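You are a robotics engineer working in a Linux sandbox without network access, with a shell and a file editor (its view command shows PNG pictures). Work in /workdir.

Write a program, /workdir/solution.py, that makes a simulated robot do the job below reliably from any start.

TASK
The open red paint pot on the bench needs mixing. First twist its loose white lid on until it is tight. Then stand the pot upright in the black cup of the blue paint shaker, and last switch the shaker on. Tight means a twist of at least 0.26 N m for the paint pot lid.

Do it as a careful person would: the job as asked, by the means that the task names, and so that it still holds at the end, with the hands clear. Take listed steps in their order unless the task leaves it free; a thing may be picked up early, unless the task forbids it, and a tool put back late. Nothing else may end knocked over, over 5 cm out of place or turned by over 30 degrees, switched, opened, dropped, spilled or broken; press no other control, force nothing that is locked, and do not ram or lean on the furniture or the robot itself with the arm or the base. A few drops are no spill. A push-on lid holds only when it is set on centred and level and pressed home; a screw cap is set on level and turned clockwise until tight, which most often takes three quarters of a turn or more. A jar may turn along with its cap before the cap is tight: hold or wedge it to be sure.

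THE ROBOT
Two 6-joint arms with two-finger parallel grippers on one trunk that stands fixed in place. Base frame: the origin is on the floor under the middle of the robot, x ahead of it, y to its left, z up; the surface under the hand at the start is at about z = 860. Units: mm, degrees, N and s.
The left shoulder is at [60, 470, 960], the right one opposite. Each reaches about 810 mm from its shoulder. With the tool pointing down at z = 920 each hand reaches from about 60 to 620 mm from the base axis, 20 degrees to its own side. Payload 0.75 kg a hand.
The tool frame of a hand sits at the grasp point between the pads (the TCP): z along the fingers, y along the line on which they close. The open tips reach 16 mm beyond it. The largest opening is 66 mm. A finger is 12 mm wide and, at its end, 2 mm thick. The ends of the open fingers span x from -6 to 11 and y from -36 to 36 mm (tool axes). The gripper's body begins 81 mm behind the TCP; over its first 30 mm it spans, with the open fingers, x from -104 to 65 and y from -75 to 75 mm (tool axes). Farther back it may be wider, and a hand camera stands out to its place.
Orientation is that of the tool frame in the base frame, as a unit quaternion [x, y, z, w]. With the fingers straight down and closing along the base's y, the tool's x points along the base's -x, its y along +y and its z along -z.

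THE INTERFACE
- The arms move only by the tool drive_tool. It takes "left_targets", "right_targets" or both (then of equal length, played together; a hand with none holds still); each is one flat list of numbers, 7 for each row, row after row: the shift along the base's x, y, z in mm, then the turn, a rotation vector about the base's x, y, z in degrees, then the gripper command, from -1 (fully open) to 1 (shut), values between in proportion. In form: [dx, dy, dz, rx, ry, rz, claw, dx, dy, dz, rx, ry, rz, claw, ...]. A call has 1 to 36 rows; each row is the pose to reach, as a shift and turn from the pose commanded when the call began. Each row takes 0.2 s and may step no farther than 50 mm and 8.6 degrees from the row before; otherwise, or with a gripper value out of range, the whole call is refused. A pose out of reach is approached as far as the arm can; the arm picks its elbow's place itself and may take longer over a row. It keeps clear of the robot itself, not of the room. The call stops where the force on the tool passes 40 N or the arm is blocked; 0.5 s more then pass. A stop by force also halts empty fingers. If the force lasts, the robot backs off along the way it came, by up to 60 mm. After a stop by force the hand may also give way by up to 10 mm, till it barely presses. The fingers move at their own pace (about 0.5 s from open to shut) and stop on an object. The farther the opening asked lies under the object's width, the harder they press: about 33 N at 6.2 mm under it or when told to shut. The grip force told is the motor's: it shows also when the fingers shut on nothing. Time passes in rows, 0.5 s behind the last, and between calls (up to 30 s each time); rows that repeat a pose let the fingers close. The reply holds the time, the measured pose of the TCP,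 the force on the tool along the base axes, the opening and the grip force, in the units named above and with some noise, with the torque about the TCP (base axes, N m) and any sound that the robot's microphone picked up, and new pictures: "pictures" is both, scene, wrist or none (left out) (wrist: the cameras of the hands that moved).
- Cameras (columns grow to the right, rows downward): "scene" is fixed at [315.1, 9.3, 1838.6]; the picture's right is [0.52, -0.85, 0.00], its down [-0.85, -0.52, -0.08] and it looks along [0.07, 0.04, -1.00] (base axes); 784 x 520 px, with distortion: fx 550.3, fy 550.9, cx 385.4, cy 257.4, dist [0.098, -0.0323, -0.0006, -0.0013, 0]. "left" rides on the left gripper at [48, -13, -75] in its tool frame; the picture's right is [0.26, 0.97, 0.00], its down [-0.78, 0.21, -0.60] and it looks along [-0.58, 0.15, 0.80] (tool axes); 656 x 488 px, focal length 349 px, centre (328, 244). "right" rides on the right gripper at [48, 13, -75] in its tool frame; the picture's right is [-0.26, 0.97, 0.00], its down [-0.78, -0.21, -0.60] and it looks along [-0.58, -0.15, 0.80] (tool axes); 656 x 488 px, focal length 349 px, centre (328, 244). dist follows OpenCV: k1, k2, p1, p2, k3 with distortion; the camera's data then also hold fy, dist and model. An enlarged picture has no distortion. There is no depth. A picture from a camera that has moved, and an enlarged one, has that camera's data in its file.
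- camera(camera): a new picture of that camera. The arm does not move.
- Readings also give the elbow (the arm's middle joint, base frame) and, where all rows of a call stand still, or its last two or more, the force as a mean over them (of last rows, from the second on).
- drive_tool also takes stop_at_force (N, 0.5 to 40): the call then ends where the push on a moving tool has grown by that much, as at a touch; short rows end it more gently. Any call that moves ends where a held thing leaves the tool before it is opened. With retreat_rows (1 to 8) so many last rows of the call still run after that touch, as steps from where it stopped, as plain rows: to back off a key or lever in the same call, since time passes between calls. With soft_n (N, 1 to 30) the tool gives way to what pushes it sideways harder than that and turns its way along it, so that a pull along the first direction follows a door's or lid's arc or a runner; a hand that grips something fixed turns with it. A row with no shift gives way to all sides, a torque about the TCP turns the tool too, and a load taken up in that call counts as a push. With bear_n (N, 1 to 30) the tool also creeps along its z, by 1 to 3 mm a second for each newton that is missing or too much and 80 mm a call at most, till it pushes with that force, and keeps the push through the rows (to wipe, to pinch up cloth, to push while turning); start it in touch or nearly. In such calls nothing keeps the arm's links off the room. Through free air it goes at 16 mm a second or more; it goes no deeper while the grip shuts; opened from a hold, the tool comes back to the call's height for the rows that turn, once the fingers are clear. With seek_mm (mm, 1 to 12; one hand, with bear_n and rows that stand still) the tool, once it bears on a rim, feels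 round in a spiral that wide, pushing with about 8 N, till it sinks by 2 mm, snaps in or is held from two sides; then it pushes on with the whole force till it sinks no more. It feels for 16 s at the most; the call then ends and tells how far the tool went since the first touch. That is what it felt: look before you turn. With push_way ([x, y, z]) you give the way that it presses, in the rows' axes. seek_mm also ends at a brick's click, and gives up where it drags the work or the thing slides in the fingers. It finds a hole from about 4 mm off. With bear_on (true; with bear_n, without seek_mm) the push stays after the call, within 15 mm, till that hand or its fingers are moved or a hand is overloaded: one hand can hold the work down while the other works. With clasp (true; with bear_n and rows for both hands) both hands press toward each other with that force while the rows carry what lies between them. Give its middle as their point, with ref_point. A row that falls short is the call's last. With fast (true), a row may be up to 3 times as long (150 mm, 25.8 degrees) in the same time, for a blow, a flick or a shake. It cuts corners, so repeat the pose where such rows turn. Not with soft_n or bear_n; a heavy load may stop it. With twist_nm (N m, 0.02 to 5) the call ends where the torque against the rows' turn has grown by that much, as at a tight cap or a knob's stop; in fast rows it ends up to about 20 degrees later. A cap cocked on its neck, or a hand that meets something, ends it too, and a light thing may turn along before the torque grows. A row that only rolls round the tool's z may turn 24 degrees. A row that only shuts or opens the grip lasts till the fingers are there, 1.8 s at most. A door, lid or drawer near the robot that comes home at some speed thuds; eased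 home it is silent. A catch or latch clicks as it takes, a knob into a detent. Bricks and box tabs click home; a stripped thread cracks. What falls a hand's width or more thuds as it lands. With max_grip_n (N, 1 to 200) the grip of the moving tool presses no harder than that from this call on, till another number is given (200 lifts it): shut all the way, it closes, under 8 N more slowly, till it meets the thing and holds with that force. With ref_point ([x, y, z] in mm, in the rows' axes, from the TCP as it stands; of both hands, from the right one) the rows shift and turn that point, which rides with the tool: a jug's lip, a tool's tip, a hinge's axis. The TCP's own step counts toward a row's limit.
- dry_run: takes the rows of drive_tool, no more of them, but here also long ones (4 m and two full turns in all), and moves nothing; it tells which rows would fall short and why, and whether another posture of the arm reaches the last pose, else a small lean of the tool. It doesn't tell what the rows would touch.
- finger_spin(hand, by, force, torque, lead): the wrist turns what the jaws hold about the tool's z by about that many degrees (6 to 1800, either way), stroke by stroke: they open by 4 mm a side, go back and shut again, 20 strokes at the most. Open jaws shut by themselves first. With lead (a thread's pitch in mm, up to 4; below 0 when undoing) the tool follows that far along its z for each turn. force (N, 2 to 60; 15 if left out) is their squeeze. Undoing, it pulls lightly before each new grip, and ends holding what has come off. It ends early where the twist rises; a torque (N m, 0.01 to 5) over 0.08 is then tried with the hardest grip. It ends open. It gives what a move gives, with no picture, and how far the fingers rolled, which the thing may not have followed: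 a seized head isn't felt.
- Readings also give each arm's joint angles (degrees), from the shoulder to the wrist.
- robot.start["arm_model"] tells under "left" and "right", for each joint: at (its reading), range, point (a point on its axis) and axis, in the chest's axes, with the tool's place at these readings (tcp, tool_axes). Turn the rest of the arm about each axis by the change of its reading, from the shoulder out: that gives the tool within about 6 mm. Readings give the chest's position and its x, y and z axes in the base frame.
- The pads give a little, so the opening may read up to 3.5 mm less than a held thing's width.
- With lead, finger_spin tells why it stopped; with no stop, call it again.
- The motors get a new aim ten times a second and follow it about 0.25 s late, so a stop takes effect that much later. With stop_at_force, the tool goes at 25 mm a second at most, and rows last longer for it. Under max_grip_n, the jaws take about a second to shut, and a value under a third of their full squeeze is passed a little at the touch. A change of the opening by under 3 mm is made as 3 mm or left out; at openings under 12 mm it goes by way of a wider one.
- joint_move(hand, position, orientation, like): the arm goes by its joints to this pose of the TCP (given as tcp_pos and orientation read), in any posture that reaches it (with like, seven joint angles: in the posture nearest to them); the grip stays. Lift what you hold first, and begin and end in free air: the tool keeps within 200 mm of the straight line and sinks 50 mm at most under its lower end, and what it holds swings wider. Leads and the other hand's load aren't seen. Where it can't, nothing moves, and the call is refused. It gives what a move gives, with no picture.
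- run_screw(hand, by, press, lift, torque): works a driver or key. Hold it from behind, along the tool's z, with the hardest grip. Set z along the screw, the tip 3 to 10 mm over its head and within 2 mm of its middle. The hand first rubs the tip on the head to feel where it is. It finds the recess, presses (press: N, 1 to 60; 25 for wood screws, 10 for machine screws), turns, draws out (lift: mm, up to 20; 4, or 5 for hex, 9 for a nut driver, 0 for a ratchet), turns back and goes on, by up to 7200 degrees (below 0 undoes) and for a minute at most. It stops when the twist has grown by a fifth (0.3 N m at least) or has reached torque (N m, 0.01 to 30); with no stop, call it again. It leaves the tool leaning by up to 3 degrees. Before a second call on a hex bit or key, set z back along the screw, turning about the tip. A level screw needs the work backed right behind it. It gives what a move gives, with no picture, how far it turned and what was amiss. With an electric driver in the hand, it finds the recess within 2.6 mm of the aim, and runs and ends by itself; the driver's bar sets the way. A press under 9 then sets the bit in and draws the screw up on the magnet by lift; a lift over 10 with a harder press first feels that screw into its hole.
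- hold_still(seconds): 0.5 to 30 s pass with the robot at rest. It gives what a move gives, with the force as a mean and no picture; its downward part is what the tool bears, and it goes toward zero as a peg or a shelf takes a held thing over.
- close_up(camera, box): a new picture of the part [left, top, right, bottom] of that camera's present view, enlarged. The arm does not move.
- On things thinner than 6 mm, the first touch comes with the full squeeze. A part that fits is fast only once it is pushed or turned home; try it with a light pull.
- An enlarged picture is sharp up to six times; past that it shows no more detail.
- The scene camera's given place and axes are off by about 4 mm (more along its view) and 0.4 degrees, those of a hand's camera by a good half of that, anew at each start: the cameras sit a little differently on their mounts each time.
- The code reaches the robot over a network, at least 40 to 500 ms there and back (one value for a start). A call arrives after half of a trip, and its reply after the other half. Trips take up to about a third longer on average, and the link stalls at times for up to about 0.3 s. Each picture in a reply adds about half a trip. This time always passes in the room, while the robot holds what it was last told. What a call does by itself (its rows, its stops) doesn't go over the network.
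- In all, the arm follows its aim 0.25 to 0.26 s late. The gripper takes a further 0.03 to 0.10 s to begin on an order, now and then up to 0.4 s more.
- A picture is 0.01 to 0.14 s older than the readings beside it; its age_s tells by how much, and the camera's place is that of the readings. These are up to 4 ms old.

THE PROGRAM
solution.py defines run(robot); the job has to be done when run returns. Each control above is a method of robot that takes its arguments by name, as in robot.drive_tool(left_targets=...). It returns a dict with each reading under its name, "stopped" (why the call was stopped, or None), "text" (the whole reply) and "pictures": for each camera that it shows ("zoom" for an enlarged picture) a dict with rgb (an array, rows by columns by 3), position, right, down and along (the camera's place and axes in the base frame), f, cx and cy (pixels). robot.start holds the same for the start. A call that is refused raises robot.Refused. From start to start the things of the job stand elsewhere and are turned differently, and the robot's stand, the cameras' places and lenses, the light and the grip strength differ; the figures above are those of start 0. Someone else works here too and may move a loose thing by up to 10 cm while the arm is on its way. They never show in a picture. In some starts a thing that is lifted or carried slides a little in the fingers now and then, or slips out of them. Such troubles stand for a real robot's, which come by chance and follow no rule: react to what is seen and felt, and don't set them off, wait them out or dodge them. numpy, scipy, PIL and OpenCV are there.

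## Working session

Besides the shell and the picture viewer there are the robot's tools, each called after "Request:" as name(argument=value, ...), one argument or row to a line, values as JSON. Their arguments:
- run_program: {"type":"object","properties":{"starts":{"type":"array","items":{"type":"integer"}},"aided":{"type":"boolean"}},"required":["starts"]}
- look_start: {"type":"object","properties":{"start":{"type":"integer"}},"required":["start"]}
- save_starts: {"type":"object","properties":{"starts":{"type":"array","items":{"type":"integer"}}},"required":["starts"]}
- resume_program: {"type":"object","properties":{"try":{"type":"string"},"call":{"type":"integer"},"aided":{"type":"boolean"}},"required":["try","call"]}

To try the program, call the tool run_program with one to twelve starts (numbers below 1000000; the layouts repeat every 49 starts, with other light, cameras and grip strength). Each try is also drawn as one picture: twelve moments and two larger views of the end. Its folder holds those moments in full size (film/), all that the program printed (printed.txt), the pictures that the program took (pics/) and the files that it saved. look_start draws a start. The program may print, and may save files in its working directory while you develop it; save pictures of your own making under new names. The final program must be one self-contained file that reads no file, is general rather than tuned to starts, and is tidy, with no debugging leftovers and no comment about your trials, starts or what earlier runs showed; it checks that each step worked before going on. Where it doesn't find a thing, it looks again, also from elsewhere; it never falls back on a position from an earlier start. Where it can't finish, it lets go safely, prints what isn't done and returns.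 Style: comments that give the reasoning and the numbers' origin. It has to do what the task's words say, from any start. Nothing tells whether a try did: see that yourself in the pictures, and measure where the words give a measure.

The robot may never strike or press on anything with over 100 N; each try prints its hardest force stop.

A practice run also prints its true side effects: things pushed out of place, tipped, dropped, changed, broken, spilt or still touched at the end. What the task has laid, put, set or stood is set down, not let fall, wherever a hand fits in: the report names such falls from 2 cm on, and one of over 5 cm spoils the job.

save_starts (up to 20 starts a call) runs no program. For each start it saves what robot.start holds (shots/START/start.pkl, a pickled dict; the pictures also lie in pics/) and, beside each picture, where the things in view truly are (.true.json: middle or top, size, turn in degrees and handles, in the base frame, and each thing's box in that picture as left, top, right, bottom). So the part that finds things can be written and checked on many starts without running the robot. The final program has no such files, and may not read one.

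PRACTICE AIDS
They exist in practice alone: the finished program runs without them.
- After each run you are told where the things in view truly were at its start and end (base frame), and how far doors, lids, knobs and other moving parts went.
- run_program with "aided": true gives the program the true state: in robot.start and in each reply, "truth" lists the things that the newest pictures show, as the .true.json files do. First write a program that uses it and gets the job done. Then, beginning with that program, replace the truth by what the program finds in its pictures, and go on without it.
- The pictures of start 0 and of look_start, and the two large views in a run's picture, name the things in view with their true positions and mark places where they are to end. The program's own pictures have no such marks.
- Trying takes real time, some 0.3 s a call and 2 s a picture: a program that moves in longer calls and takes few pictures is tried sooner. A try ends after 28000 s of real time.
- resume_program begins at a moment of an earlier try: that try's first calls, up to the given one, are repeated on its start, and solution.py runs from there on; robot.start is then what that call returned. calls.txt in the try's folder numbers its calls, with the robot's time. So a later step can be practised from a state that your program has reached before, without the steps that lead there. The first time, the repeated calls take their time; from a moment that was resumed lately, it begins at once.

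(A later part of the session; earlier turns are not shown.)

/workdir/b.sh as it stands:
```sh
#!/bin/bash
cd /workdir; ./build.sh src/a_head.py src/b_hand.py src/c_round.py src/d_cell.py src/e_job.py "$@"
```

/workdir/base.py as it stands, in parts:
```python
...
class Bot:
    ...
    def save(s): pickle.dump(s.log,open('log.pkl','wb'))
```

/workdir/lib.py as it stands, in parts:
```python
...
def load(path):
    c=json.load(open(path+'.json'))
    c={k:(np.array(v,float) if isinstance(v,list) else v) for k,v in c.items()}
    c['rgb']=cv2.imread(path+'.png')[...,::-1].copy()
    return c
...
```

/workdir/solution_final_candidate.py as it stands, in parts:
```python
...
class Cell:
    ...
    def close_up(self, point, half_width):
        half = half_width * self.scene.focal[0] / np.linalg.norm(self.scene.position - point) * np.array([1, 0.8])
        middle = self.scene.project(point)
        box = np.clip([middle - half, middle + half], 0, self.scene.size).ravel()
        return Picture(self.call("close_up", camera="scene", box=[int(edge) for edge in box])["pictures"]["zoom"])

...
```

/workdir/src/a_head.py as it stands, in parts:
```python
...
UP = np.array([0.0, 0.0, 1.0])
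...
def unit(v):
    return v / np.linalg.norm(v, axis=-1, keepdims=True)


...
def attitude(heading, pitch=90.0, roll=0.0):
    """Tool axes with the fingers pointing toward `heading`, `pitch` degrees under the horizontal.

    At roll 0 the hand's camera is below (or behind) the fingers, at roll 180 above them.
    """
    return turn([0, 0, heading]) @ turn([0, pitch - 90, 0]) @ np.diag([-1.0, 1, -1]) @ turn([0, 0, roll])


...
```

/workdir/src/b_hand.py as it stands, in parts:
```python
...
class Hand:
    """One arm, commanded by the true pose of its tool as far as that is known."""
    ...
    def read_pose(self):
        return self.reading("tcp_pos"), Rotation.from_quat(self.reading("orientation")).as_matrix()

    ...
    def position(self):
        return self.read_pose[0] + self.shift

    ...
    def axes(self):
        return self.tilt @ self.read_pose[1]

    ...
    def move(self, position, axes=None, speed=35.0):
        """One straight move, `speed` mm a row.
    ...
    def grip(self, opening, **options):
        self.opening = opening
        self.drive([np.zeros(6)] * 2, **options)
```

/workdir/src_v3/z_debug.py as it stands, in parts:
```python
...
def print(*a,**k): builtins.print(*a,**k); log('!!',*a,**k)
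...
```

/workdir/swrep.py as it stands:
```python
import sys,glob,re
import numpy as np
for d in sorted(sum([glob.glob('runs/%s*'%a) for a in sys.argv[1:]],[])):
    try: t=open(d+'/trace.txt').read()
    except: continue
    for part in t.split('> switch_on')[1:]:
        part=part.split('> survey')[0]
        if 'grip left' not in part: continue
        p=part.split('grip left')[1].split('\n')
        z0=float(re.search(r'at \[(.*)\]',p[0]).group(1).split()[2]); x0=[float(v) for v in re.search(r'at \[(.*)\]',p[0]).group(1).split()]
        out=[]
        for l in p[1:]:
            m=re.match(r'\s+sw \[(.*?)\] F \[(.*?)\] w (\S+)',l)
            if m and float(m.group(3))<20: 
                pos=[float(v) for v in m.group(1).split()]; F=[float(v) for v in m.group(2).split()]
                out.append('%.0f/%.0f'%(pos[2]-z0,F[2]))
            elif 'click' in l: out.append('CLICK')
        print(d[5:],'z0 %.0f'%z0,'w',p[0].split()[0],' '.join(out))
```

View /workdir/runs/049_start309/film/10_315s.png

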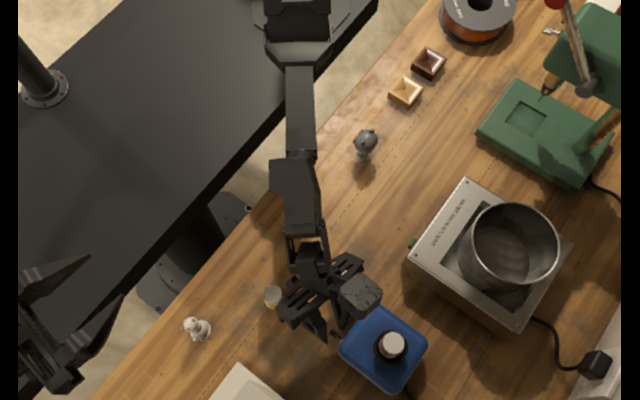

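```bash
cd /workdir && ./b.sh src/z_debug.py && grep -l "480.0, 30.0" -r runs/*/printed.txt 2>/dev/null | head; ls runs | grep -E "start(15|113|64)$"; python3 swrep.py 042_start113; grep -A22 "> switch_on" runs/042_start113/trace.txt
```

```text
034_start15
042_start113
042_start113 z0 893 w 12.4 1/0 0/-4 2/-3 3/-10 4/-12 5/-8 6/-11 11/-7 CLICK 11/-10
> switch_on 203 t=290
    look 206 left (0.70 1.2)  at [474.7 -20.7 949.1] shift [-8.4  4.7 -2.8] tilt [-0.6  0.9  0.9] w 34.3
      sw [498.  -35.4 912. ] F [-16.3  21.   -3.3] w 34.3 elbow 52
    look 208 left (0.65 1.2)  at [498.2 -34.5 912.9] shift [-8.2  5.4 -1.8] tilt [-0.7  0.8  0.8] w 34.3
      sw [510.8 -44.6 892.9] F [-15.5  19.6  -3.3] w 34.3 elbow 45
      sw [510.8 -44.1 892.6] F [-8.4 10.8  0.2] w 12.4 elbow 45
    grip left 12.4 F 7.9 at [510.8 -44.1 892.6]
      sw [510.7 -44.1 893.5] F [-5.6  5.   0. ] w 12.4 elbow 45
      sw [510.9 -44.  893. ] F [-14.1  19.4  -4.2] w 12.4 elbow 45
      sw [511.  -44.  894.3] F [-5.3  5.4 -2.8] w 12.4 elbow 45
      sw [511.  -43.7 895.4] F [-16.6  21.4  -9.5] w 12.4 elbow 44
      sw [511.2 -44.4 896.6] F [-12.4  14.8 -11.7] w 12.7 elbow 44
      sw [511.5 -44.7 897.4] F [ 5.9 -6.9 -7.7] w 12.7 elbow 44
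      sw [511.6 -45.  898.8] F [ -4.8   5.  -10.7] w 13.0 elbow 44
      sw [512.2 -46.  903.3] F [ 11.  -12.8  -7.4] w 13.5 elbow 43
  [219 drive_tool] ['heard: click']
      sw [512.2 -46.1 903.9] F [  8.9 -12.8 -10.1] w 13.8 elbow 43
      sw [514.7 -48.3 922.8] F [ 10.  -13.5  -3.9] w 33.8 elbow 43
> survey 221 t=321
      fit cup_score [596.8 -22.9 937. ] d [ 0.  -4.2  0. ] 0.77
    find_shaker yaw 1.7
!! Done: the lid is tight, the pot stands in the cup and the shaker runs.
```

Request:
run_program(
  starts=[309],
  aided=true,
)

```text
start 309: the program ran to its end; ended at 329 s after 228 calls; force stops 0; side effects: none; picture: runs/050_start309/film.png
truly, at the start (base frame, mm): paint pot middle [492.0, 209.0, 882.0], turned -177.0 degrees; paint shaker cup seat top [608.0, -20.0, 930.0], turned -90.0 degrees; paint shaker mode switch middle [530.0, -48.0, 887.0], turned to -0.0 degrees (shut 0.0, open 40.0); unpainted owl figure middle [380.0, 250.0, 894.0], turned -90.0 degrees; paint pot lid middle [415.0, -60.0, 903.0], turned -60.0 degrees; unpainted cat figure middle [350.0, -170.0, 892.0], turned -80.0 degrees; paint pot middle [415.0, -60.0, 882.0], turned -60.0 degrees; paint pot lid middle [450.0, 150.0, 866.0], turned 180.0 degrees; paint pot lid middle [480.0, 30.0, 903.0], turned -85.0 degrees; paint pot middle [480.0, 30.0, 882.0], turned -85.0 degrees; ultrasonic cleaner start key middle [546.0, 145.0, 902.0], slid to -0.0 (shut 0.0, open 3.0); plinth middle [370.0, 400.0, 871.0], turned -90.0 degrees; bench drill feed lever middle [551.0, 414.0, 1182.0], turned to -0.0 degrees (shut 0.0, open 60.0); bench drill power switch middle [535.0, 470.0, 1094.0], turned to -0.0 degrees (shut 0.0, open 40.0); paint shaker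 cup middle [608.0, -20.0, 933.0], slid to -0.0 (shut 0.0, open 4.0); plinth middle [370.0, 480.0, 871.0], turned -90.0 degrees
truly, at the end (base frame, mm): paint pot middle [606.0, -22.0, 952.0], turned -12.0 degrees; paint shaker cup seat top [607.0, -19.0, 930.0], turned -91.0 degrees; paint shaker mode switch middle [528.0, -46.0, 899.0], turned to 39.9 degrees (shut 0.0, open 40.0); unpainted cat figure middle [350.0, -170.0, 892.0], turned -80.0 degrees; paint pot lid middle [415.0, -60.0, 903.0], turned -60.0 degrees; bench drill power switch middle [535.0, 470.0, 1094.0], turned to -0.0 degrees (shut 0.0, open 40.0); paint pot middle [415.0, -60.0, 882.0], turned -60.0 degrees; bench drill feed lever middle [551.0, 414.0, 1182.0], turned to -0.0 degrees (shut 0.0, open 60.0); plinth middle [370.0, 480.0, 871.0], turned -90.0 degrees; plinth middle [370.0, 400.0, 871.0], turned -90.0 degrees; filament spool middle [380.0, 635.0, 883.0], turned -40.0 degrees; bench drill quill middle [580.0, 470.0, 1027.0], slid to 0.0 (shut 0.0, open 56.0); paint pot lid middle [480.0, 30.0, 903.0], turned -85.0 degrees; unpainted owl figure middle [380.0, 250.0, 894.0], turned -90.0 degrees; bench drill chuck middle [580.0, 470.0, 992.0], turned to -0.0 degrees (shut 0.0, open 360.0); paint pot middle [480.0, 30.0, 882.0], turned -85.0 degrees
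truly, parts that move: paint shaker mode switch turns from 0 (shut) to 40 (open) degrees: -0 at the start, -0 to 40 on the way, 39.9 at the end; ultrasonic cleaner start key slides from 0 (shut) to 3 (open) mm: -0 at the start, -0 to -0 on the way, -0 at the end; bench drill feed lever turns from 0 (shut) to 60 (open) degrees: -0 at the start, -0 to -0 on the way, -0 at the end; bench drill power switch turns from 0 (shut) to 40 (open) degrees: -0 at the start, -0 to -0 on the way, -0 at the end; paint shaker cup slides from 0 (shut) to 4 (open) mm: -0 at the start, -0 to 1.6 on the way, 0 at the end; bench drill quill slides from 0 (shut) to 56 (open) mm: 0 at the start, 0 to 0 on the way, 0 at the end; bench drill chuck turns from 0 (shut) to 360 (open) degrees: -0 at the start, -0 to -0 on the way, -0 at the end; bench drill bit slides from 0 (shut) to 14 (open) mm: -0 at the start, -0 to -0 on the way, -0 at the end
Done: the lid is tight, the pot stands in the cup and the shaker runs.
```

```bash
cd /workdir && cat > solution.py <<'EOF'
import numpy as np
def run(robot):
    s = robot.start
    print(s["text"][:900])
    r = robot.camera(camera="left")
    r = robot.camera(camera="right")
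    print([(t["name"], t["centre"]) for t in r.get("truth", []) if "pot" in t["name"] or "switch" in t["name"]])
    r = robot.camera(camera="scene")
    print([(t["name"], t["centre"]) for t in r.get("truth", []) if "pot" in t["name"] or "switch" in t["name"]])
    robot.close_up(camera="scene", box=[330, 300, 570, 500])
EOF
```

```text
(no output)
```

Request:
resume_program(
  try="049_start309",
  call=213,
  aided=true,
)

```text
start 309: the program ran to its end; ended at 318 s after 4 calls; force stops 0; side effects: vortex mode is still touched; picture: runs/051_start309/film.png
truly, at the start (base frame, mm): paint pot middle [492.0, 209.0, 882.0], turned -177.0 degrees; paint shaker cup seat top [608.0, -20.0, 930.0], turned -90.0 degrees; paint shaker mode switch middle [530.0, -48.0, 887.0], turned to -0.0 degrees (shut 0.0, open 40.0); unpainted owl figure middle [380.0, 250.0, 894.0], turned -90.0 degrees; paint pot lid middle [415.0, -60.0, 903.0], turned -60.0 degrees; unpainted cat figure middle [350.0, -170.0, 892.0], turned -80.0 degrees; paint pot middle [415.0, -60.0, 882.0], turned -60.0 degrees; paint pot lid middle [450.0, 150.0, 866.0], turned 180.0 degrees; paint pot lid middle [480.0, 30.0, 903.0], turned -85.0 degrees; paint pot middle [480.0, 30.0, 882.0], turned -85.0 degrees; ultrasonic cleaner start key middle [546.0, 145.0, 902.0], slid to -0.0 (shut 0.0, open 3.0); plinth middle [370.0, 400.0, 871.0], turned -90.0 degrees; bench drill feed lever middle [551.0, 414.0, 1182.0], turned to -0.0 degrees (shut 0.0, open 60.0); bench drill power switch middle [535.0, 470.0, 1094.0], turned to -0.0 degrees (shut 0.0, open 40.0); paint shaker cup middle [608.0, -20.0, 933.0], slid to -0.0 (shut 0.0, open 4.0); plinth middle [370.0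, 480.0, 871.0], turned -90.0 degrees
truly, at the end (base frame, mm): paint pot middle [606.0, -19.0, 952.0], turned -14.0 degrees; paint shaker cup seat top [608.0, -20.0, 930.0], turned -90.0 degrees; paint shaker mode switch middle [530.0, -48.0, 887.0], turned to 0.2 degrees (shut 0.0, open 40.0); paint shaker middle [600.0, -20.0, 890.0], turned -90.0 degrees; paint pot lid middle [480.0, 30.0, 903.0], turned -85.0 degrees; paint shaker shaft middle [608.0, -20.0, 921.0], slid to 0.0 (shut -3.0, open 3.0); paint shaker cup middle [608.0, -20.0, 933.0], slid to -0.0 (shut 0.0, open 4.0); paint pot lid middle [415.0, -60.0, 903.0], turned -60.0 degrees; paint pot middle [415.0, -60.0, 882.0], turned -60.0 degrees; paint pot lid middle [606.0, -19.0, 973.0], turned 56.0 degrees; ultrasonic cleaner start key middle [546.0, 145.0, 902.0], slid to -0.0 (shut 0.0, open 3.0); unpainted cat figure middle [350.0, -170.0, 892.0], turned -80.0 degrees; figure bench second top drawer middle [484.0, -167.0, 692.0], slid to 0.0 (shut 0.0, open 400.0); paint shaker cord middle [768.0, -66.0, 873.0]; ultrasonic cleaner middle [650.0, 200.0, 895.0], turned -90.0 degrees; cleaner tank middle [665.0, 200.0, 955.0], turned 180.0 degrees
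truly, parts that move: paint shaker mode switch turns from 0 (shut) to 40 (open) degrees: -0 at the start, -0 to 0.2 on the way, 0.2 at the end; ultrasonic cleaner start key slides from 0 (shut) to 3 (open) mm: -0 at the start, -0 to -0 on the way, -0 at the end; bench drill feed lever turns from 0 (shut) to 60 (open) degrees: -0 at the start, -0 to -0 on the way, -0 at the end; bench drill power switch turns from 0 (shut) to 40 (open) degrees: -0 at the start, -0 to -0 on the way, -0 at the end; paint shaker cup slides from 0 (shut) to 4 (open) mm: -0 at the start, -0 to -0 on the way, -0 at the end; bench drill quill slides from 0 (shut) to 56 (open) mm: 0 at the start, 0 to 0 on the way, 0 at the end; bench drill chuck turns from 0 (shut) to 360 (open) degrees: -0 at the start, -0 to -0 on the way, -0 at the end; bench drill bit slides from 0 (shut) to 14 (open) mm: -0 at the start, -0 to -0 on the way, -0 at the end
clock: 317.2
left_tcp_pos: [519.0, -48.9, 896.1]
left_orientation: [0.055, 0.94, -0.163, 0.293]
left_contact_force: [-15.0, 17.5, -0.6]
left_mean force: [-8.96, 10.83, -0.29]
left_wrist_torque: [-0.28, -0.24, 0.05]
left_width: 12.7
left_finger_force: 8.3
left_joint angles: [52.0, 53.0, 0.0, 45.0, -17.0, 45.7, 53.2]
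left_elbow: [229.9, 253.1, 1093.0]
right_tcp_pos: [277.2, -196.5, 1112.5]
right_orientation: [0.536, 0.451, 0.537, -0.47]
right_contact_force: [1.3, 0.4, -0.5]
right_mean force: [0.94, 0.3, -0.62]
right_wrist_torque: [0.01, 0.0, 0.02]
right_width: 65.9
right_finger_force: 0.0
right_joint angles: [22.2, -22.0, 0.0, 142.4, 107.8, 64.3, 56.2]
right_elbow: [7.1, -492.0, 1260.1]
left joints allow a turn about the tool's z of: [220.0, -120.0]
chest position: [-0.0, 0.2, 960.0]
chest axes: [[1.0, 0.0, 0.0], [0.0, 1.0, 0.0], [0.0, 0.0, 1.0]]
[('paint pot', [606.0, -19.0, 952.0]), ('paint shaker mode switch', [530.0, -48.0, 887.0]), ('paint pot lid', [480.0, 30.0, 903.0]), ('paint pot', [480.0, 30.0, 882.0]), ('paint pot lid', [415.0, -60.0, 903.0]), ('paint pot', [415.0, -60.0, 882.0]), ('paint pot lid', [606.0, -19.0, 973.0])]
[('paint pot', [606.0, -19.0, 952.0]), ('paint shaker mode switch', [530.0, -48.0, 887.0]), ('paint pot lid', [415.0, -60.0, 903.0]), ('paint pot', [415.0, -60.0, 882.0]), ('paint pot lid', [606.0, -19.0, 973.0])]
```

```bash
cd /workdir && ls runs/051_start309/pics; sed -n 208,222p runs/049_start309/calls.txt; python3 - <<'EOF'
from PIL import Image
import glob
fs=sorted(glob.glob('/workdir/runs/051_start309/pics/*.png'))
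print(fs)
ims=[Image.open(f).convert('RGB') for f in fs[-4:]]
W=sum(i.width for i in ims[:2]); 
m=Image.new('RGB',(1500,1100))
for k,i in enumerate(ims):
    i.thumbnail((750,550)); m.paste(i,((k%2)*750,(k//2)*550))
m.save('/tmp/m.png')
EOF
```

```text
250_left.json
250_left.png
251_right.json
251_right.png
252_scene.json
252_scene.png
253_zoom.json
253_zoom.png
208 309.9 s drive_tool
209 310.0 s camera
210 312.2 s drive_tool
211 312.3 s camera
212 314.8 s drive_tool
213 317.2 s drive_tool
214 318.4 s drive_tool
215 319.6 s drive_tool
216 320.8 s drive_tool
217 322.0 s drive_tool
218 324.1 s drive_tool
219 325.9 s drive_tool
220 327.3 s drive_tool
221 331.7 s drive_tool
222 331.9 s close_up
['/workdir/runs/051_start309/pics/250_left.png', '/workdir/runs/051_start309/pics/251_right.png', '/workdir/runs/051_start309/pics/252_scene.png', '/workdir/runs/051_start309/pics/253_zoom.png']
```

View /tmp/m.png

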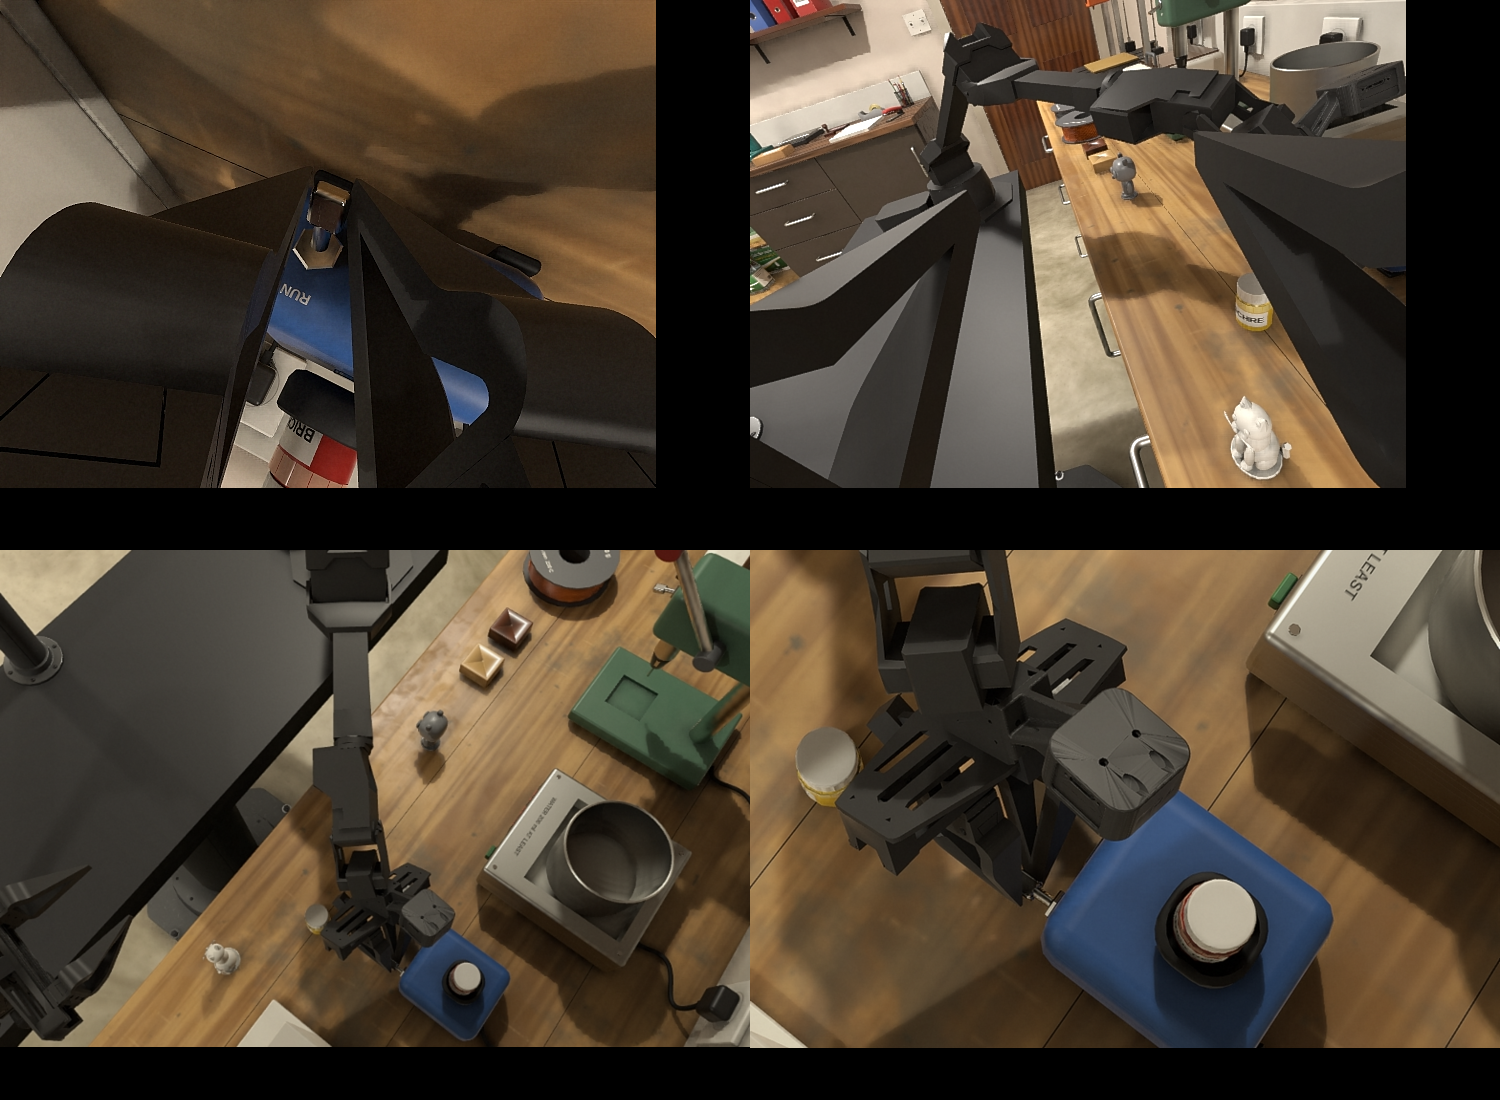

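```bash
cd /workdir && cat > solution.py <<'EOF'
import numpy as np
def run(robot):
    s = robot.start
    print([l for l in s["text"].split("\n") if not l.startswith(("right_", "chest"))])
    r = robot.camera(camera="right")
    print([(t["name"], t["centre"], t["yaw"]) for t in r.get("truth", []) if "pot" in t["name"] or "switch" in t["name"]])
    robot.close_up(camera="scene", box=[330, 300, 570, 500])
EOF
```

```text
(no output)
```

Request:
resume_program(
  try="049_start309",
  call=217,
  aided=true,
)

```text
start 309: the program crashed; ended at 322 s after 1 calls; force stops 1, the hardest at 40 N; side effects: none; picture: runs/052_start309/film.png
truly, at the start (base frame, mm): paint pot middle [492.0, 209.0, 882.0], turned -177.0 degrees; paint shaker cup seat top [608.0, -20.0, 930.0], turned -90.0 degrees; paint shaker mode switch middle [530.0, -48.0, 887.0], turned to -0.0 degrees (shut 0.0, open 40.0); unpainted owl figure middle [380.0, 250.0, 894.0], turned -90.0 degrees; paint pot lid middle [415.0, -60.0, 903.0], turned -60.0 degrees; unpainted cat figure middle [350.0, -170.0, 892.0], turned -80.0 degrees; paint pot middle [415.0, -60.0, 882.0], turned -60.0 degrees; paint pot lid middle [450.0, 150.0, 866.0], turned 180.0 degrees; paint pot lid middle [480.0, 30.0, 903.0], turned -85.0 degrees; paint pot middle [480.0, 30.0, 882.0], turned -85.0 degrees; ultrasonic cleaner start key middle [546.0, 145.0, 902.0], slid to -0.0 (shut 0.0, open 3.0); plinth middle [370.0, 400.0, 871.0], turned -90.0 degrees; bench drill feed lever middle [551.0, 414.0, 1182.0], turned to -0.0 degrees (shut 0.0, open 60.0); bench drill power switch middle [535.0, 470.0, 1094.0], turned to -0.0 degrees (shut 0.0, open 40.0); paint shaker cup middle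 [608.0, -20.0, 933.0], slid to -0.0 (shut 0.0, open 4.0); plinth middle [370.0, 480.0, 871.0], turned -90.0 degrees
truly, at the end (base frame, mm): paint pot middle [606.0, -19.0, 952.0], turned -14.0 degrees; paint shaker cup seat top [608.0, -20.0, 930.0], turned -90.0 degrees; paint shaker mode switch middle [529.0, -48.0, 887.0], turned to 0.1 degrees (shut 0.0, open 40.0); paint shaker middle [600.0, -20.0, 890.0], turned -90.0 degrees; paint shaker shaft middle [608.0, -20.0, 921.0], slid to 0.0 (shut -3.0, open 3.0); paint shaker cup middle [608.0, -20.0, 933.0], slid to -0.0 (shut 0.0, open 4.0); paint pot lid middle [415.0, -60.0, 903.0], turned -60.0 degrees; paint pot middle [415.0, -60.0, 882.0], turned -60.0 degrees; paint pot lid middle [606.0, -19.0, 973.0], turned 55.0 degrees; ultrasonic cleaner start key middle [546.0, 145.0, 902.0], slid to -0.0 (shut 0.0, open 3.0); unpainted cat figure middle [350.0, -170.0, 892.0], turned -80.0 degrees; figure bench second top drawer middle [484.0, -167.0, 692.0], slid to 0.0 (shut 0.0, open 400.0); paint shaker cord middle [768.0, -66.0, 873.0]; ultrasonic cleaner middle [650.0, 200.0, 895.0], turned -90.0 degrees; cleaner tank middle [665.0, 200.0, 955.0], turned 180.0 degrees; unpainted owl figure middle [380.0, 250.0, 894.0], turned -90.0 degrees
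truly, parts that move: paint shaker mode switch turns from 0 (shut) to 40 (open) degrees: -0 at the start, -0 to 15.2 on the way, 0.1 at the end; ultrasonic cleaner start key slides from 0 (shut) to 3 (open) mm: -0 at the start, -0 to -0 on the way, -0 at the end; bench drill feed lever turns from 0 (shut) to 60 (open) degrees: -0 at the start, -0 to -0 on the way, -0 at the end; bench drill power switch turns from 0 (shut) to 40 (open) degrees: -0 at the start, -0 to -0 on the way, -0 at the end; paint shaker cup slides from 0 (shut) to 4 (open) mm: -0 at the start, -0 to -0 on the way, -0 at the end; paint shaker shaft slides from -3 (shut) to 3 (open) mm: 0 at the start, 0 to 0 on the way, 0 at the end; figure bench second top drawer slides from 0 (shut) to 400 (open) mm: 0 at the start, 0 to 0 on the way, 0 at the end
['clock: 322.0', 'left_tcp_pos: [518.1, -48.2, 901.9]', 'left_orientation: [0.053, 0.943, -0.159, 0.287]', 'left_contact_force: [11.8, -16.6, 2.4]', 'left_mean force: [12.43, -16.68, 3.31]', 'left_wrist_torque: [0.21, 0.32, 0.17]', 'left_width: 33.5', 'left_finger_force: 0.0', 'left_joint angles: [52.0, 53.2, 0.0, 43.3, -16.2, 48.1, 52.4]', 'left_elbow: [229.9, 253.1, 1092.0]', "left joints allow a turn about the tool's z of: [220.0, -120.0]", 'heard: click', 'stops so far: 1, the hardest at 40 N']
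Traceback (most recent call last):
  File "solution.py", line 6, in run
    print([(t["name"], t["centre"], t["yaw"]) for t in r.get("truth", []) if "pot" in t["name"] or "switch" in t["name"]])
                                    ~^^^^^^^
KeyError: 'yaw'
```

Request:
resume_program(
  try="049_start309",
  call=221,
  aided=true,
)

```text
start 309: the program crashed; ended at 332 s after 1 calls; force stops 1, the hardest at 40 N; side effects: none; picture: runs/053_start309/film.png
truly, at the start (base frame, mm): paint pot middle [492.0, 209.0, 882.0], turned -177.0 degrees; paint shaker cup seat top [608.0, -20.0, 930.0], turned -90.0 degrees; paint shaker mode switch middle [530.0, -48.0, 887.0], turned to -0.0 degrees (shut 0.0, open 40.0); unpainted owl figure middle [380.0, 250.0, 894.0], turned -90.0 degrees; paint pot lid middle [415.0, -60.0, 903.0], turned -60.0 degrees; unpainted cat figure middle [350.0, -170.0, 892.0], turned -80.0 degrees; paint pot middle [415.0, -60.0, 882.0], turned -60.0 degrees; paint pot lid middle [450.0, 150.0, 866.0], turned 180.0 degrees; paint pot lid middle [480.0, 30.0, 903.0], turned -85.0 degrees; paint pot middle [480.0, 30.0, 882.0], turned -85.0 degrees; ultrasonic cleaner start key middle [546.0, 145.0, 902.0], slid to -0.0 (shut 0.0, open 3.0); plinth middle [370.0, 400.0, 871.0], turned -90.0 degrees; bench drill feed lever middle [551.0, 414.0, 1182.0], turned to -0.0 degrees (shut 0.0, open 60.0); bench drill power switch middle [535.0, 470.0, 1094.0], turned to -0.0 degrees (shut 0.0, open 40.0); paint shaker cup middle [608.0, -20.0, 933.0], slid to -0.0 (shut 0.0, open 4.0); plinth middle [370.0, 480.0, 871.0], turned -90.0 degrees
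truly, at the end (base frame, mm): paint pot middle [606.0, -19.0, 952.0], turned -14.0 degrees; paint shaker cup seat top [608.0, -20.0, 930.0], turned -90.0 degrees; paint shaker mode switch middle [529.0, -48.0, 887.0], turned to 0.1 degrees (shut 0.0, open 40.0); unpainted cat figure middle [350.0, -170.0, 892.0], turned -80.0 degrees; paint pot lid middle [415.0, -60.0, 903.0], turned -60.0 degrees; bench drill power switch middle [535.0, 470.0, 1094.0], turned to -0.0 degrees (shut 0.0, open 40.0); paint pot middle [415.0, -60.0, 882.0], turned -60.0 degrees; bench drill feed lever middle [551.0, 414.0, 1182.0], turned to -0.0 degrees (shut 0.0, open 60.0); plinth middle [370.0, 480.0, 871.0], turned -90.0 degrees; plinth middle [370.0, 400.0, 871.0], turned -90.0 degrees; filament spool middle [380.0, 635.0, 883.0], turned -40.0 degrees; bench drill quill middle [580.0, 470.0, 1027.0], slid to 0.0 (shut 0.0, open 56.0); paint pot lid middle [480.0, 33.0, 903.0], turned -87.0 degrees; unpainted owl figure middle [380.0, 250.0, 894.0], turned -90.0 degrees; bench drill chuck middle [580.0, 470.0, 992.0], turned to -0.0 degrees (shut 0.0, open 360.0); paint pot middle [480.0, 33.0, 882.0], turned -87.0 degrees
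truly, parts that move: paint shaker mode switch turns from 0 (shut) to 40 (open) degrees: -0 at the start, -0 to 15.2 on the way, 0.1 at the end; ultrasonic cleaner start key slides from 0 (shut) to 3 (open) mm: -0 at the start, -0 to -0 on the way, -0 at the end; bench drill feed lever turns from 0 (shut) to 60 (open) degrees: -0 at the start, -0 to -0 on the way, -0 at the end; bench drill power switch turns from 0 (shut) to 40 (open) degrees: -0 at the start, -0 to -0 on the way, -0 at the end; paint shaker cup slides from 0 (shut) to 4 (open) mm: -0 at the start, -0 to -0 on the way, -0 at the end; paint shaker shaft slides from -3 (shut) to 3 (open) mm: 0 at the start, 0 to 0 on the way, 0 at the end; figure bench second top drawer slides from 0 (shut) to 400 (open) mm: 0 at the start, 0 to 0 on the way, 0 at the end; bench drill quill slides from 0 (shut) to 56 (open) mm: 0 at the start, 0 to 0 on the way, 0 at the end
['clock: 331.7', 'left_tcp_pos: [245.7, 473.0, 1183.4]', 'left_orientation: [-0.003, 1.0, -0.01, 0.021]', 'left_contact_force: [-1.9, -2.1, -7.0]', 'left_wrist_torque: [0.09, -0.41, 0.11]', 'left_width: 33.5', 'left_finger_force: 0.1', 'left_joint angles: [-2.2, -28.8, 0.0, 92.9, 1.3, 113.6, -1.4]', 'left_elbow: [-32.2, 466.1, 1252.1]', "left joints allow a turn about the tool's z of: [170.0, -170.0]", 'stops so far: 1, the hardest at 40 N']
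Traceback (most recent call last):
  File "solution.py", line 6, in run
    print([(t["name"], t["centre"], t["yaw"]) for t in r.get("truth", []) if "pot" in t["name"] or "switch" in t["name"]])
                                    ~^^^^^^^
KeyError: 'yaw'
```

```bash
cd /workdir && cat > solution.py <<'EOF'
import numpy as np
def run(robot):
    s = robot.start
    print([l for l in s["text"].split("\n") if not l.startswith(("right_", "chest"))])
    r = robot.camera(camera="right")
    print([(t["name"], t["centre"], t.get("yaw")) for t in r.get("truth", []) if "pot" in t["name"] or "switch" in t["name"]])
    robot.close_up(camera="scene", box=[330, 300, 570, 500])
EOF
```

```text
(no output)
```

Request:
resume_program(
  try="049_start309",
  call=216,
  aided=true,
)

```text
start 309: the program ran to its end; ended at 321 s after 2 calls; force stops 1, the hardest at 40 N; side effects: vortex mode is still touched; picture: runs/054_start309/film.png
truly, at the start (base frame, mm): paint pot middle [492.0, 209.0, 882.0], turned -177.0 degrees; paint shaker cup seat top [608.0, -20.0, 930.0], turned -90.0 degrees; paint shaker mode switch middle [530.0, -48.0, 887.0], turned to -0.0 degrees (shut 0.0, open 40.0); unpainted owl figure middle [380.0, 250.0, 894.0], turned -90.0 degrees; paint pot lid middle [415.0, -60.0, 903.0], turned -60.0 degrees; unpainted cat figure middle [350.0, -170.0, 892.0], turned -80.0 degrees; paint pot middle [415.0, -60.0, 882.0], turned -60.0 degrees; paint pot lid middle [450.0, 150.0, 866.0], turned 180.0 degrees; paint pot lid middle [480.0, 30.0, 903.0], turned -85.0 degrees; paint pot middle [480.0, 30.0, 882.0], turned -85.0 degrees; ultrasonic cleaner start key middle [546.0, 145.0, 902.0], slid to -0.0 (shut 0.0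, open 3.0); plinth middle [370.0, 400.0, 871.0], turned -90.0 degrees; bench drill feed lever middle [551.0, 414.0, 1182.0], turned to -0.0 degrees (shut 0.0, open 60.0); bench drill power switch middle [535.0, 470.0, 1094.0], turned to -0.0 degrees (shut 0.0, open 40.0); paint shaker cup middle [608.0, -20.0, 933.0], slid to -0.0 (shut 0.0, open 4.0); plinth middle [370.0, 480.0, 871.0], turned -90.0 degrees
truly, at the end (base frame, mm): paint pot middle [606.0, -19.0, 952.0], turned -14.0 degrees; paint shaker cup seat top [608.0, -20.0, 930.0], turned -90.0 degrees; paint shaker mode switch middle [528.0, -48.0, 892.0], turned to 14.9 degrees (shut 0.0, open 40.0); paint shaker middle [600.0, -20.0, 890.0], turned -90.0 degrees; paint pot lid middle [480.0, 30.0, 903.0], turned -85.0 degrees; paint shaker shaft middle [608.0, -20.0, 921.0], slid to 0.0 (shut -3.0, open 3.0); paint shaker cup middle [608.0, -20.0, 933.0], slid to -0.0 (shut 0.0, open 4.0); paint pot lid middle [415.0, -60.0, 903.0], turned -60.0 degrees; paint pot middle [415.0, -60.0, 882.0], turned -60.0 degrees; paint pot lid middle [606.0, -19.0, 973.0], turned 55.0 degrees; ultrasonic cleaner start key middle [546.0, 145.0, 902.0], slid to -0.0 (shut 0.0, open 3.0); unpainted cat figure middle [350.0, -170.0, 892.0], turned -80.0 degrees; figure bench second top drawer middle [484.0, -167.0, 692.0], slid to 0.0 (shut 0.0, open 400.0); paint shaker cord middle [768.0, -66.0, 873.0]; ultrasonic cleaner middle [650.0, 200.0, 895.0], turned -90.0 degrees; cleaner tank middle [665.0, 200.0, 955.0], turned 180.0 degrees
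truly, parts that move: paint shaker mode switch turns from 0 (shut) to 40 (open) degrees: -0 at the start, -0 to 15.2 on the way, 14.9 at the end; ultrasonic cleaner start key slides from 0 (shut) to 3 (open) mm: -0 at the start, -0 to -0 on the way, -0 at the end; bench drill feed lever turns from 0 (shut) to 60 (open) degrees: -0 at the start, -0 to -0 on the way, -0 at the end; bench drill power switch turns from 0 (shut) to 40 (open) degrees: -0 at the start, -0 to -0 on the way, -0 at the end; paint shaker cup slides from 0 (shut) to 4 (open) mm: -0 at the start, -0 to -0 on the way, -0 at the end; paint shaker shaft slides from -3 (shut) to 3 (open) mm: 0 at the start, 0 to 0 on the way, 0 at the end; figure bench second top drawer slides from 0 (shut) to 400 (open) mm: 0 at the start, 0 to 0 on the way, 0 at the end
['clock: 320.8', 'left_tcp_pos: [518.0, -47.8, 902.8]', 'left_orientation: [0.051, 0.944, -0.159, 0.285]', 'left_contact_force: [10.7, -15.7, 3.1]', 'left_wrist_torque: [0.36, 0.27, 0.24]', 'left_width: 13.5', 'left_finger_force: 10.1', 'left_joint angles: [52.0, 53.2, 0.0, 43.0, -16.1, 48.5, 52.5]', 'left_elbow: [229.8, 253.1, 1092.1]', "left joints allow a turn about the tool's z of: [220.0, -120.0]", 'stops so far: 1, the hardest at 40 N', 'stopped in row 3 (left hand): the force on the tool passed its limit at 40 N (the readings are from after the stop); the commanded pose is now the measured one']
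[('paint pot', [606.0, -19.0, 952.0], -14.0), ('paint shaker mode switch', [528.0, -48.0, 892.0], None), ('paint pot lid', [415.0, -60.0, 903.0], -60.0), ('paint pot', [415.0, -60.0, 882.0], -60.0), ('paint pot lid', [606.0, -19.0, 973.0], 55.0)]
```

Request:
resume_program(
  try="049_start309",
  call=217,
  aided=true,
)

```text
start 309: the program ran to its end; ended at 322 s after 2 calls; force stops 1, the hardest at 40 N; side effects: none; picture: runs/055_start309/film.png
truly, at the start (base frame, mm): paint pot middle [492.0, 209.0, 882.0], turned -177.0 degrees; paint shaker cup seat top [608.0, -20.0, 930.0], turned -90.0 degrees; paint shaker mode switch middle [530.0, -48.0, 887.0], turned to -0.0 degrees (shut 0.0, open 40.0); unpainted owl figure middle [380.0, 250.0, 894.0], turned -90.0 degrees; paint pot lid middle [415.0, -60.0, 903.0], turned -60.0 degrees; unpainted cat figure middle [350.0, -170.0, 892.0], turned -80.0 degrees; paint pot middle [415.0, -60.0, 882.0], turned -60.0 degrees; paint pot lid middle [450.0, 150.0, 866.0], turned 180.0 degrees; paint pot lid middle [480.0, 30.0, 903.0], turned -85.0 degrees; paint pot middle [480.0, 30.0, 882.0], turned -85.0 degrees; ultrasonic cleaner start key middle [546.0, 145.0, 902.0], slid to -0.0 (shut 0.0, open 3.0); plinth middle [370.0, 400.0, 871.0], turned -90.0 degrees; bench drill feed lever middle [551.0, 414.0, 1182.0], turned to -0.0 degrees (shut 0.0, open 60.0); bench drill power switch middle [535.0, 470.0, 1094.0], turned to -0.0 degrees (shut 0.0, open 40.0); paint shaker cup middle [608.0, -20.0, 933.0], slid to -0.0 (shut 0.0, open 4.0); plinth middle [370.0, 480.0, 871.0], turned -90.0 degrees
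truly, at the end (base frame, mm): paint pot middle [606.0, -19.0, 952.0], turned -14.0 degrees; paint shaker cup seat top [608.0, -20.0, 930.0], turned -90.0 degrees; paint shaker mode switch middle [529.0, -48.0, 887.0], turned to 0.1 degrees (shut 0.0, open 40.0); paint shaker middle [600.0, -20.0, 890.0], turned -90.0 degrees; paint pot lid middle [480.0, 30.0, 903.0], turned -85.0 degrees; paint shaker shaft middle [608.0, -20.0, 921.0], slid to 0.0 (shut -3.0, open 3.0); paint shaker cup middle [608.0, -20.0, 933.0], slid to -0.0 (shut 0.0, open 4.0); paint pot lid middle [415.0, -60.0, 903.0], turned -60.0 degrees; paint pot middle [415.0, -60.0, 882.0], turned -60.0 degrees; paint pot lid middle [606.0, -19.0, 973.0], turned 55.0 degrees; ultrasonic cleaner start key middle [546.0, 145.0, 902.0], slid to -0.0 (shut 0.0, open 3.0); unpainted cat figure middle [350.0, -170.0, 892.0], turned -80.0 degrees; figure bench second top drawer middle [484.0, -167.0, 692.0], slid to 0.0 (shut 0.0, open 400.0); paint shaker cord middle [768.0, -66.0, 873.0]; ultrasonic cleaner middle [650.0, 200.0, 895.0], turned -90.0 degrees; cleaner tank middle [665.0, 200.0, 955.0], turned 180.0 degrees
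truly, parts that move: paint shaker mode switch turns from 0 (shut) to 40 (open) degrees: -0 at the start, -0 to 15.2 on the way, 0.1 at the end; ultrasonic cleaner start key slides from 0 (shut) to 3 (open) mm: -0 at the start, -0 to -0 on the way, -0 at the end; bench drill feed lever turns from 0 (shut) to 60 (open) degrees: -0 at the start, -0 to -0 on the way, -0 at the end; bench drill power switch turns from 0 (shut) to 40 (open) degrees: -0 at the start, -0 to -0 on the way, -0 at the end; paint shaker cup slides from 0 (shut) to 4 (open) mm: -0 at the start, -0 to -0 on the way, -0 at the end; paint shaker shaft slides from -3 (shut) to 3 (open) mm: 0 at the start, 0 to 0 on the way, 0 at the end; figure bench second top drawer slides from 0 (shut) to 400 (open) mm: 0 at the start, 0 to 0 on the way, 0 at the end
['clock: 322.0', 'left_tcp_pos: [518.1, -48.2, 901.9]', 'left_orientation: [0.053, 0.943, -0.159, 0.287]', 'left_contact_force: [11.8, -16.6, 2.4]', 'left_mean force: [12.43, -16.68, 3.31]', 'left_wrist_torque: [0.21, 0.32, 0.17]', 'left_width: 33.5', 'left_finger_force: 0.0', 'left_joint angles: [52.0, 53.2, 0.0, 43.3, -16.2, 48.1, 52.4]', 'left_elbow: [229.9, 253.1, 1092.0]', "left joints allow a turn about the tool's z of: [220.0, -120.0]", 'heard: click', 'stops so far: 1, the hardest at 40 N']
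[('paint pot', [606.0, -19.0, 952.0], -14.0), ('paint shaker mode switch', [529.0, -48.0, 887.0], None), ('paint pot lid', [415.0, -60.0, 903.0], -60.0), ('paint pot', [415.0, -60.0, 882.0], -60.0), ('paint pot lid', [606.0, -19.0, 973.0], 55.0)]
```

```bash
cd /workdir && ls shots | head -3 && cat > src/x_probe.py <<'EOF'


import pickle
class Stub:
    def __init__(self, robot):
        self.last = robot.start
        self.real = robot
        class R: pass
        self.robot = R(); self.robot.start = dict(robot.start)
        self.robot.start.setdefault("arm_model", MODEL)
    def call(self, name, **k):
        r = getattr(self.real, name)(**k)
        if "left_tcp_pos" in r: self.last = r
        return r
def run(robot):
    cell = Stub(robot); left = Hand(cell, "left"); left.aim = left.read_pose[1]
    along = left.axes[:, 2]
    def show(tag):
        r = robot.camera(camera="scene")
        print(tag, left.position, [(t["centre"], t.get("yaw")) for t in r.get("truth", []) if t["name"] == "paint pot lid" and t["centre"][0] > 450 and t["centre"][2] < 920])
    left.grip(OPENING, max_grip_n=200)
    left.move(left.position - BACK * along + RISE * UP, speed=15)
    show("retreat")
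    inward = unit(left.arm.shoulder[:2] - left.position[:2])
    left.move(np.append(left.position[:2] + 25 * inward, 1030))
    left.move(np.array([250.0, 470, 1160]), attitude(0))
    show("parked")
EOF
python3 - <<'EOF'
import pickle,glob
s=pickle.load(open(sorted(glob.glob('/workdir/shots/*/start.pkl'))[0],'rb'))
import numpy as np
def plain(x):
    if isinstance(x,dict): return {k:plain(v) for k,v in x.items()}
    return np.array(x).tolist()
open('/workdir/src/x_model.py','w').write('\nMODEL = %r\n'%plain(s['arm_model']))
EOF
(cat src/a_head.py src/b_hand.py src/x_model.py; echo "OPENING, BACK, RISE = 34, 60, 0"; cat src/x_probe.py) > solution.py
```

```text
0
1
10
```

Request:
resume_program(
  try="049_start309",
  call=216,
  aided=true,
)

```text
start 309: the program ran to its end; ended at 331 s after 6 calls; force stops 1, the hardest at 40 N; side effects: none; picture: runs/056_start309/film.png
truly, at the start (base frame, mm): paint pot middle [492.0, 209.0, 882.0], turned -177.0 degrees; paint shaker cup seat top [608.0, -20.0, 930.0], turned -90.0 degrees; paint shaker mode switch middle [530.0, -48.0, 887.0], turned to -0.0 degrees (shut 0.0, open 40.0); unpainted owl figure middle [380.0, 250.0, 894.0], turned -90.0 degrees; paint pot lid middle [415.0, -60.0, 903.0], turned -60.0 degrees; unpainted cat figure middle [350.0, -170.0, 892.0], turned -80.0 degrees; paint pot middle [415.0, -60.0, 882.0], turned -60.0 degrees; paint pot lid middle [450.0, 150.0, 866.0], turned 180.0 degrees; paint pot lid middle [480.0, 30.0, 903.0], turned -85.0 degrees; paint pot middle [480.0, 30.0, 882.0], turned -85.0 degrees; ultrasonic cleaner start key middle [546.0, 145.0, 902.0], slid to -0.0 (shut 0.0, open 3.0); plinth middle [370.0, 400.0, 871.0],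 turned -90.0 degrees; bench drill feed lever middle [551.0, 414.0, 1182.0], turned to -0.0 degrees (shut 0.0, open 60.0); bench drill power switch middle [535.0, 470.0, 1094.0], turned to -0.0 degrees (shut 0.0, open 40.0); paint shaker cup middle [608.0, -20.0, 933.0], slid to -0.0 (shut 0.0, open 4.0); plinth middle [370.0, 480.0, 871.0], turned -90.0 degrees
truly, at the end (base frame, mm): paint pot middle [606.0, -19.0, 952.0], turned -14.0 degrees; paint shaker cup seat top [608.0, -20.0, 930.0], turned -90.0 degrees; paint shaker mode switch middle [529.0, -48.0, 887.0], turned to 0.1 degrees (shut 0.0, open 40.0); unpainted cat figure middle [350.0, -170.0, 892.0], turned -80.0 degrees; paint pot lid middle [415.0, -60.0, 903.0], turned -60.0 degrees; bench drill power switch middle [535.0, 470.0, 1094.0], turned to -0.0 degrees (shut 0.0, open 40.0); paint pot middle [415.0, -60.0, 882.0], turned -60.0 degrees; bench drill feed lever middle [551.0, 414.0, 1182.0], turned to -0.0 degrees (shut 0.0, open 60.0); plinth middle [370.0, 480.0, 871.0], turned -90.0 degrees; plinth middle [370.0, 400.0, 871.0], turned -90.0 degrees; bench drill quill middle [580.0, 470.0, 1027.0], slid to 0.0 (shut 0.0, open 56.0); filament spool middle [380.0, 635.0, 883.0], turned -40.0 degrees; paint pot lid middle [479.0, 33.0, 903.0], turned -87.0 degrees; unpainted owl figure middle [380.0, 250.0, 894.0], turned -90.0 degrees; bench drill chuck middle [580.0, 470.0, 992.0], turned to -0.0 degrees (shut 0.0, open 360.0); paint pot middle [479.0, 33.0, 882.0], turned -87.0 degrees
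truly, parts that move: paint shaker mode switch turns from 0 (shut) to 40 (open) degrees: -0 at the start, -0 to 15.2 on the way, 0.1 at the end; ultrasonic cleaner start key slides from 0 (shut) to 3 (open) mm: -0 at the start, -0 to -0 on the way, -0 at the end; bench drill feed lever turns from 0 (shut) to 60 (open) degrees: -0 at the start, -0 to -0 on the way, -0 at the end; bench drill power switch turns from 0 (shut) to 40 (open) degrees: -0 at the start, -0 to -0 on the way, -0 at the end; paint shaker cup slides from 0 (shut) to 4 (open) mm: -0 at the start, -0 to -0 on the way, -0 at the end; paint shaker shaft slides from -3 (shut) to 3 (open) mm: 0 at the start, 0 to 0 on the way, 0 at the end; figure bench second top drawer slides from 0 (shut) to 400 (open) mm: 0 at the start, 0 to 0 on the way, 0 at the end; bench drill quill slides from 0 (shut) to 56 (open) mm: 0 at the start, 0 to 0 on the way, 0 at the end
retreat [487.5 -29.1 939.6] []
parked [ 249.6  471.8 1183.9] [([479.0, 33.0, 903.0], -87.0)]
```

```bash
cd /workdir && (cat src/a_head.py src/b_hand.py src/x_model.py; echo "OPENING, BACK, RISE = 26, 30, 45"; cat src/x_probe.py) > solution.py
```

```text
(no output)
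```

Request:
resume_program(
  try="049_start309",
  call=216,
  aided=true,
)

```text
start 309: the program ran to its end; ended at 331 s after 6 calls; force stops 1, the hardest at 40 N; side effects: none; picture: runs/057_start309/film.png
truly, at the start (base frame, mm): paint pot middle [492.0, 209.0, 882.0], turned -177.0 degrees; paint shaker cup seat top [608.0, -20.0, 930.0], turned -90.0 degrees; paint shaker mode switch middle [530.0, -48.0, 887.0], turned to -0.0 degrees (shut 0.0, open 40.0); unpainted owl figure middle [380.0, 250.0, 894.0], turned -90.0 degrees; paint pot lid middle [415.0, -60.0, 903.0], turned -60.0 degrees; unpainted cat figure middle [350.0, -170.0, 892.0], turned -80.0 degrees; paint pot middle [415.0, -60.0, 882.0], turned -60.0 degrees; paint pot lid middle [450.0, 150.0, 866.0], turned 180.0 degrees; paint pot lid middle [480.0, 30.0, 903.0], turned -85.0 degrees; paint pot middle [480.0, 30.0, 882.0], turned -85.0 degrees; ultrasonic cleaner start key middle [546.0, 145.0, 902.0], slid to -0.0 (shut 0.0, open 3.0); plinth middle [370.0, 400.0, 871.0], turned -90.0 degrees; bench drill feed lever middle [551.0, 414.0, 1182.0], turned to -0.0 degrees (shut 0.0, open 60.0); bench drill power switch middle [535.0, 470.0, 1094.0], turned to -0.0 degrees (shut 0.0, open 40.0); paint shaker cup middle [608.0, -20.0, 933.0], slid to -0.0 (shut 0.0, open 4.0); plinth middle [370.0, 480.0, 871.0], turned -90.0 degrees
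truly, at the end (base frame, mm): paint pot middle [606.0, -19.0, 952.0], turned -14.0 degrees; paint shaker cup seat top [608.0, -20.0, 930.0], turned -90.0 degrees; paint shaker mode switch middle [529.0, -48.0, 887.0], turned to 0.1 degrees (shut 0.0, open 40.0); unpainted cat figure middle [350.0, -170.0, 892.0], turned -80.0 degrees; paint pot lid middle [415.0, -60.0, 903.0], turned -60.0 degrees; bench drill power switch middle [535.0, 470.0, 1094.0], turned to -0.0 degrees (shut 0.0, open 40.0); paint pot middle [415.0, -60.0, 882.0], turned -60.0 degrees; bench drill feed lever middle [551.0, 414.0, 1182.0], turned to -0.0 degrees (shut 0.0, open 60.0); plinth middle [370.0, 480.0, 871.0], turned -90.0 degrees; plinth middle [370.0, 400.0, 871.0], turned -90.0 degrees; bench drill quill middle [580.0, 470.0, 1027.0], slid to 0.0 (shut 0.0, open 56.0); filament spool middle [380.0, 635.0, 883.0], turned -40.0 degrees; paint pot lid middle [480.0, 30.0, 903.0], turned -85.0 degrees; bench drill chuck middle [580.0, 470.0, 992.0], turned to -0.0 degrees (shut 0.0, open 360.0); unpainted owl figure middle [380.0, 250.0, 894.0], turned -90.0 degrees; paint pot middle [480.0, 30.0, 882.0], turned -85.0 degrees
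truly, parts that move: paint shaker mode switch turns from 0 (shut) to 40 (open) degrees: -0 at the start, -0 to 15.2 on the way, 0.1 at the end; ultrasonic cleaner start key slides from 0 (shut) to 3 (open) mm: -0 at the start, -0 to -0 on the way, -0 at the end; bench drill feed lever turns from 0 (shut) to 60 (open) degrees: -0 at the start, -0 to -0 on the way, -0 at the end; bench drill power switch turns from 0 (shut) to 40 (open) degrees: -0 at the start, -0 to -0 on the way, -0 at the end; paint shaker cup slides from 0 (shut) to 4 (open) mm: -0 at the start, -0 to -0 on the way, -0 at the end; paint shaker shaft slides from -3 (shut) to 3 (open) mm: 0 at the start, 0 to 0 on the way, 0 at the end; figure bench second top drawer slides from 0 (shut) to 400 (open) mm: 0 at the start, 0 to 0 on the way, 0 at the end; bench drill quill slides from 0 (shut) to 56 (open) mm: 0 at the start, 0 to 0 on the way, 0 at the end
retreat [503.1 -40.9 958.9] []
parked [ 249.9  472.1 1186.8] [([480.0, 30.0, 903.0], -85.0)]
```

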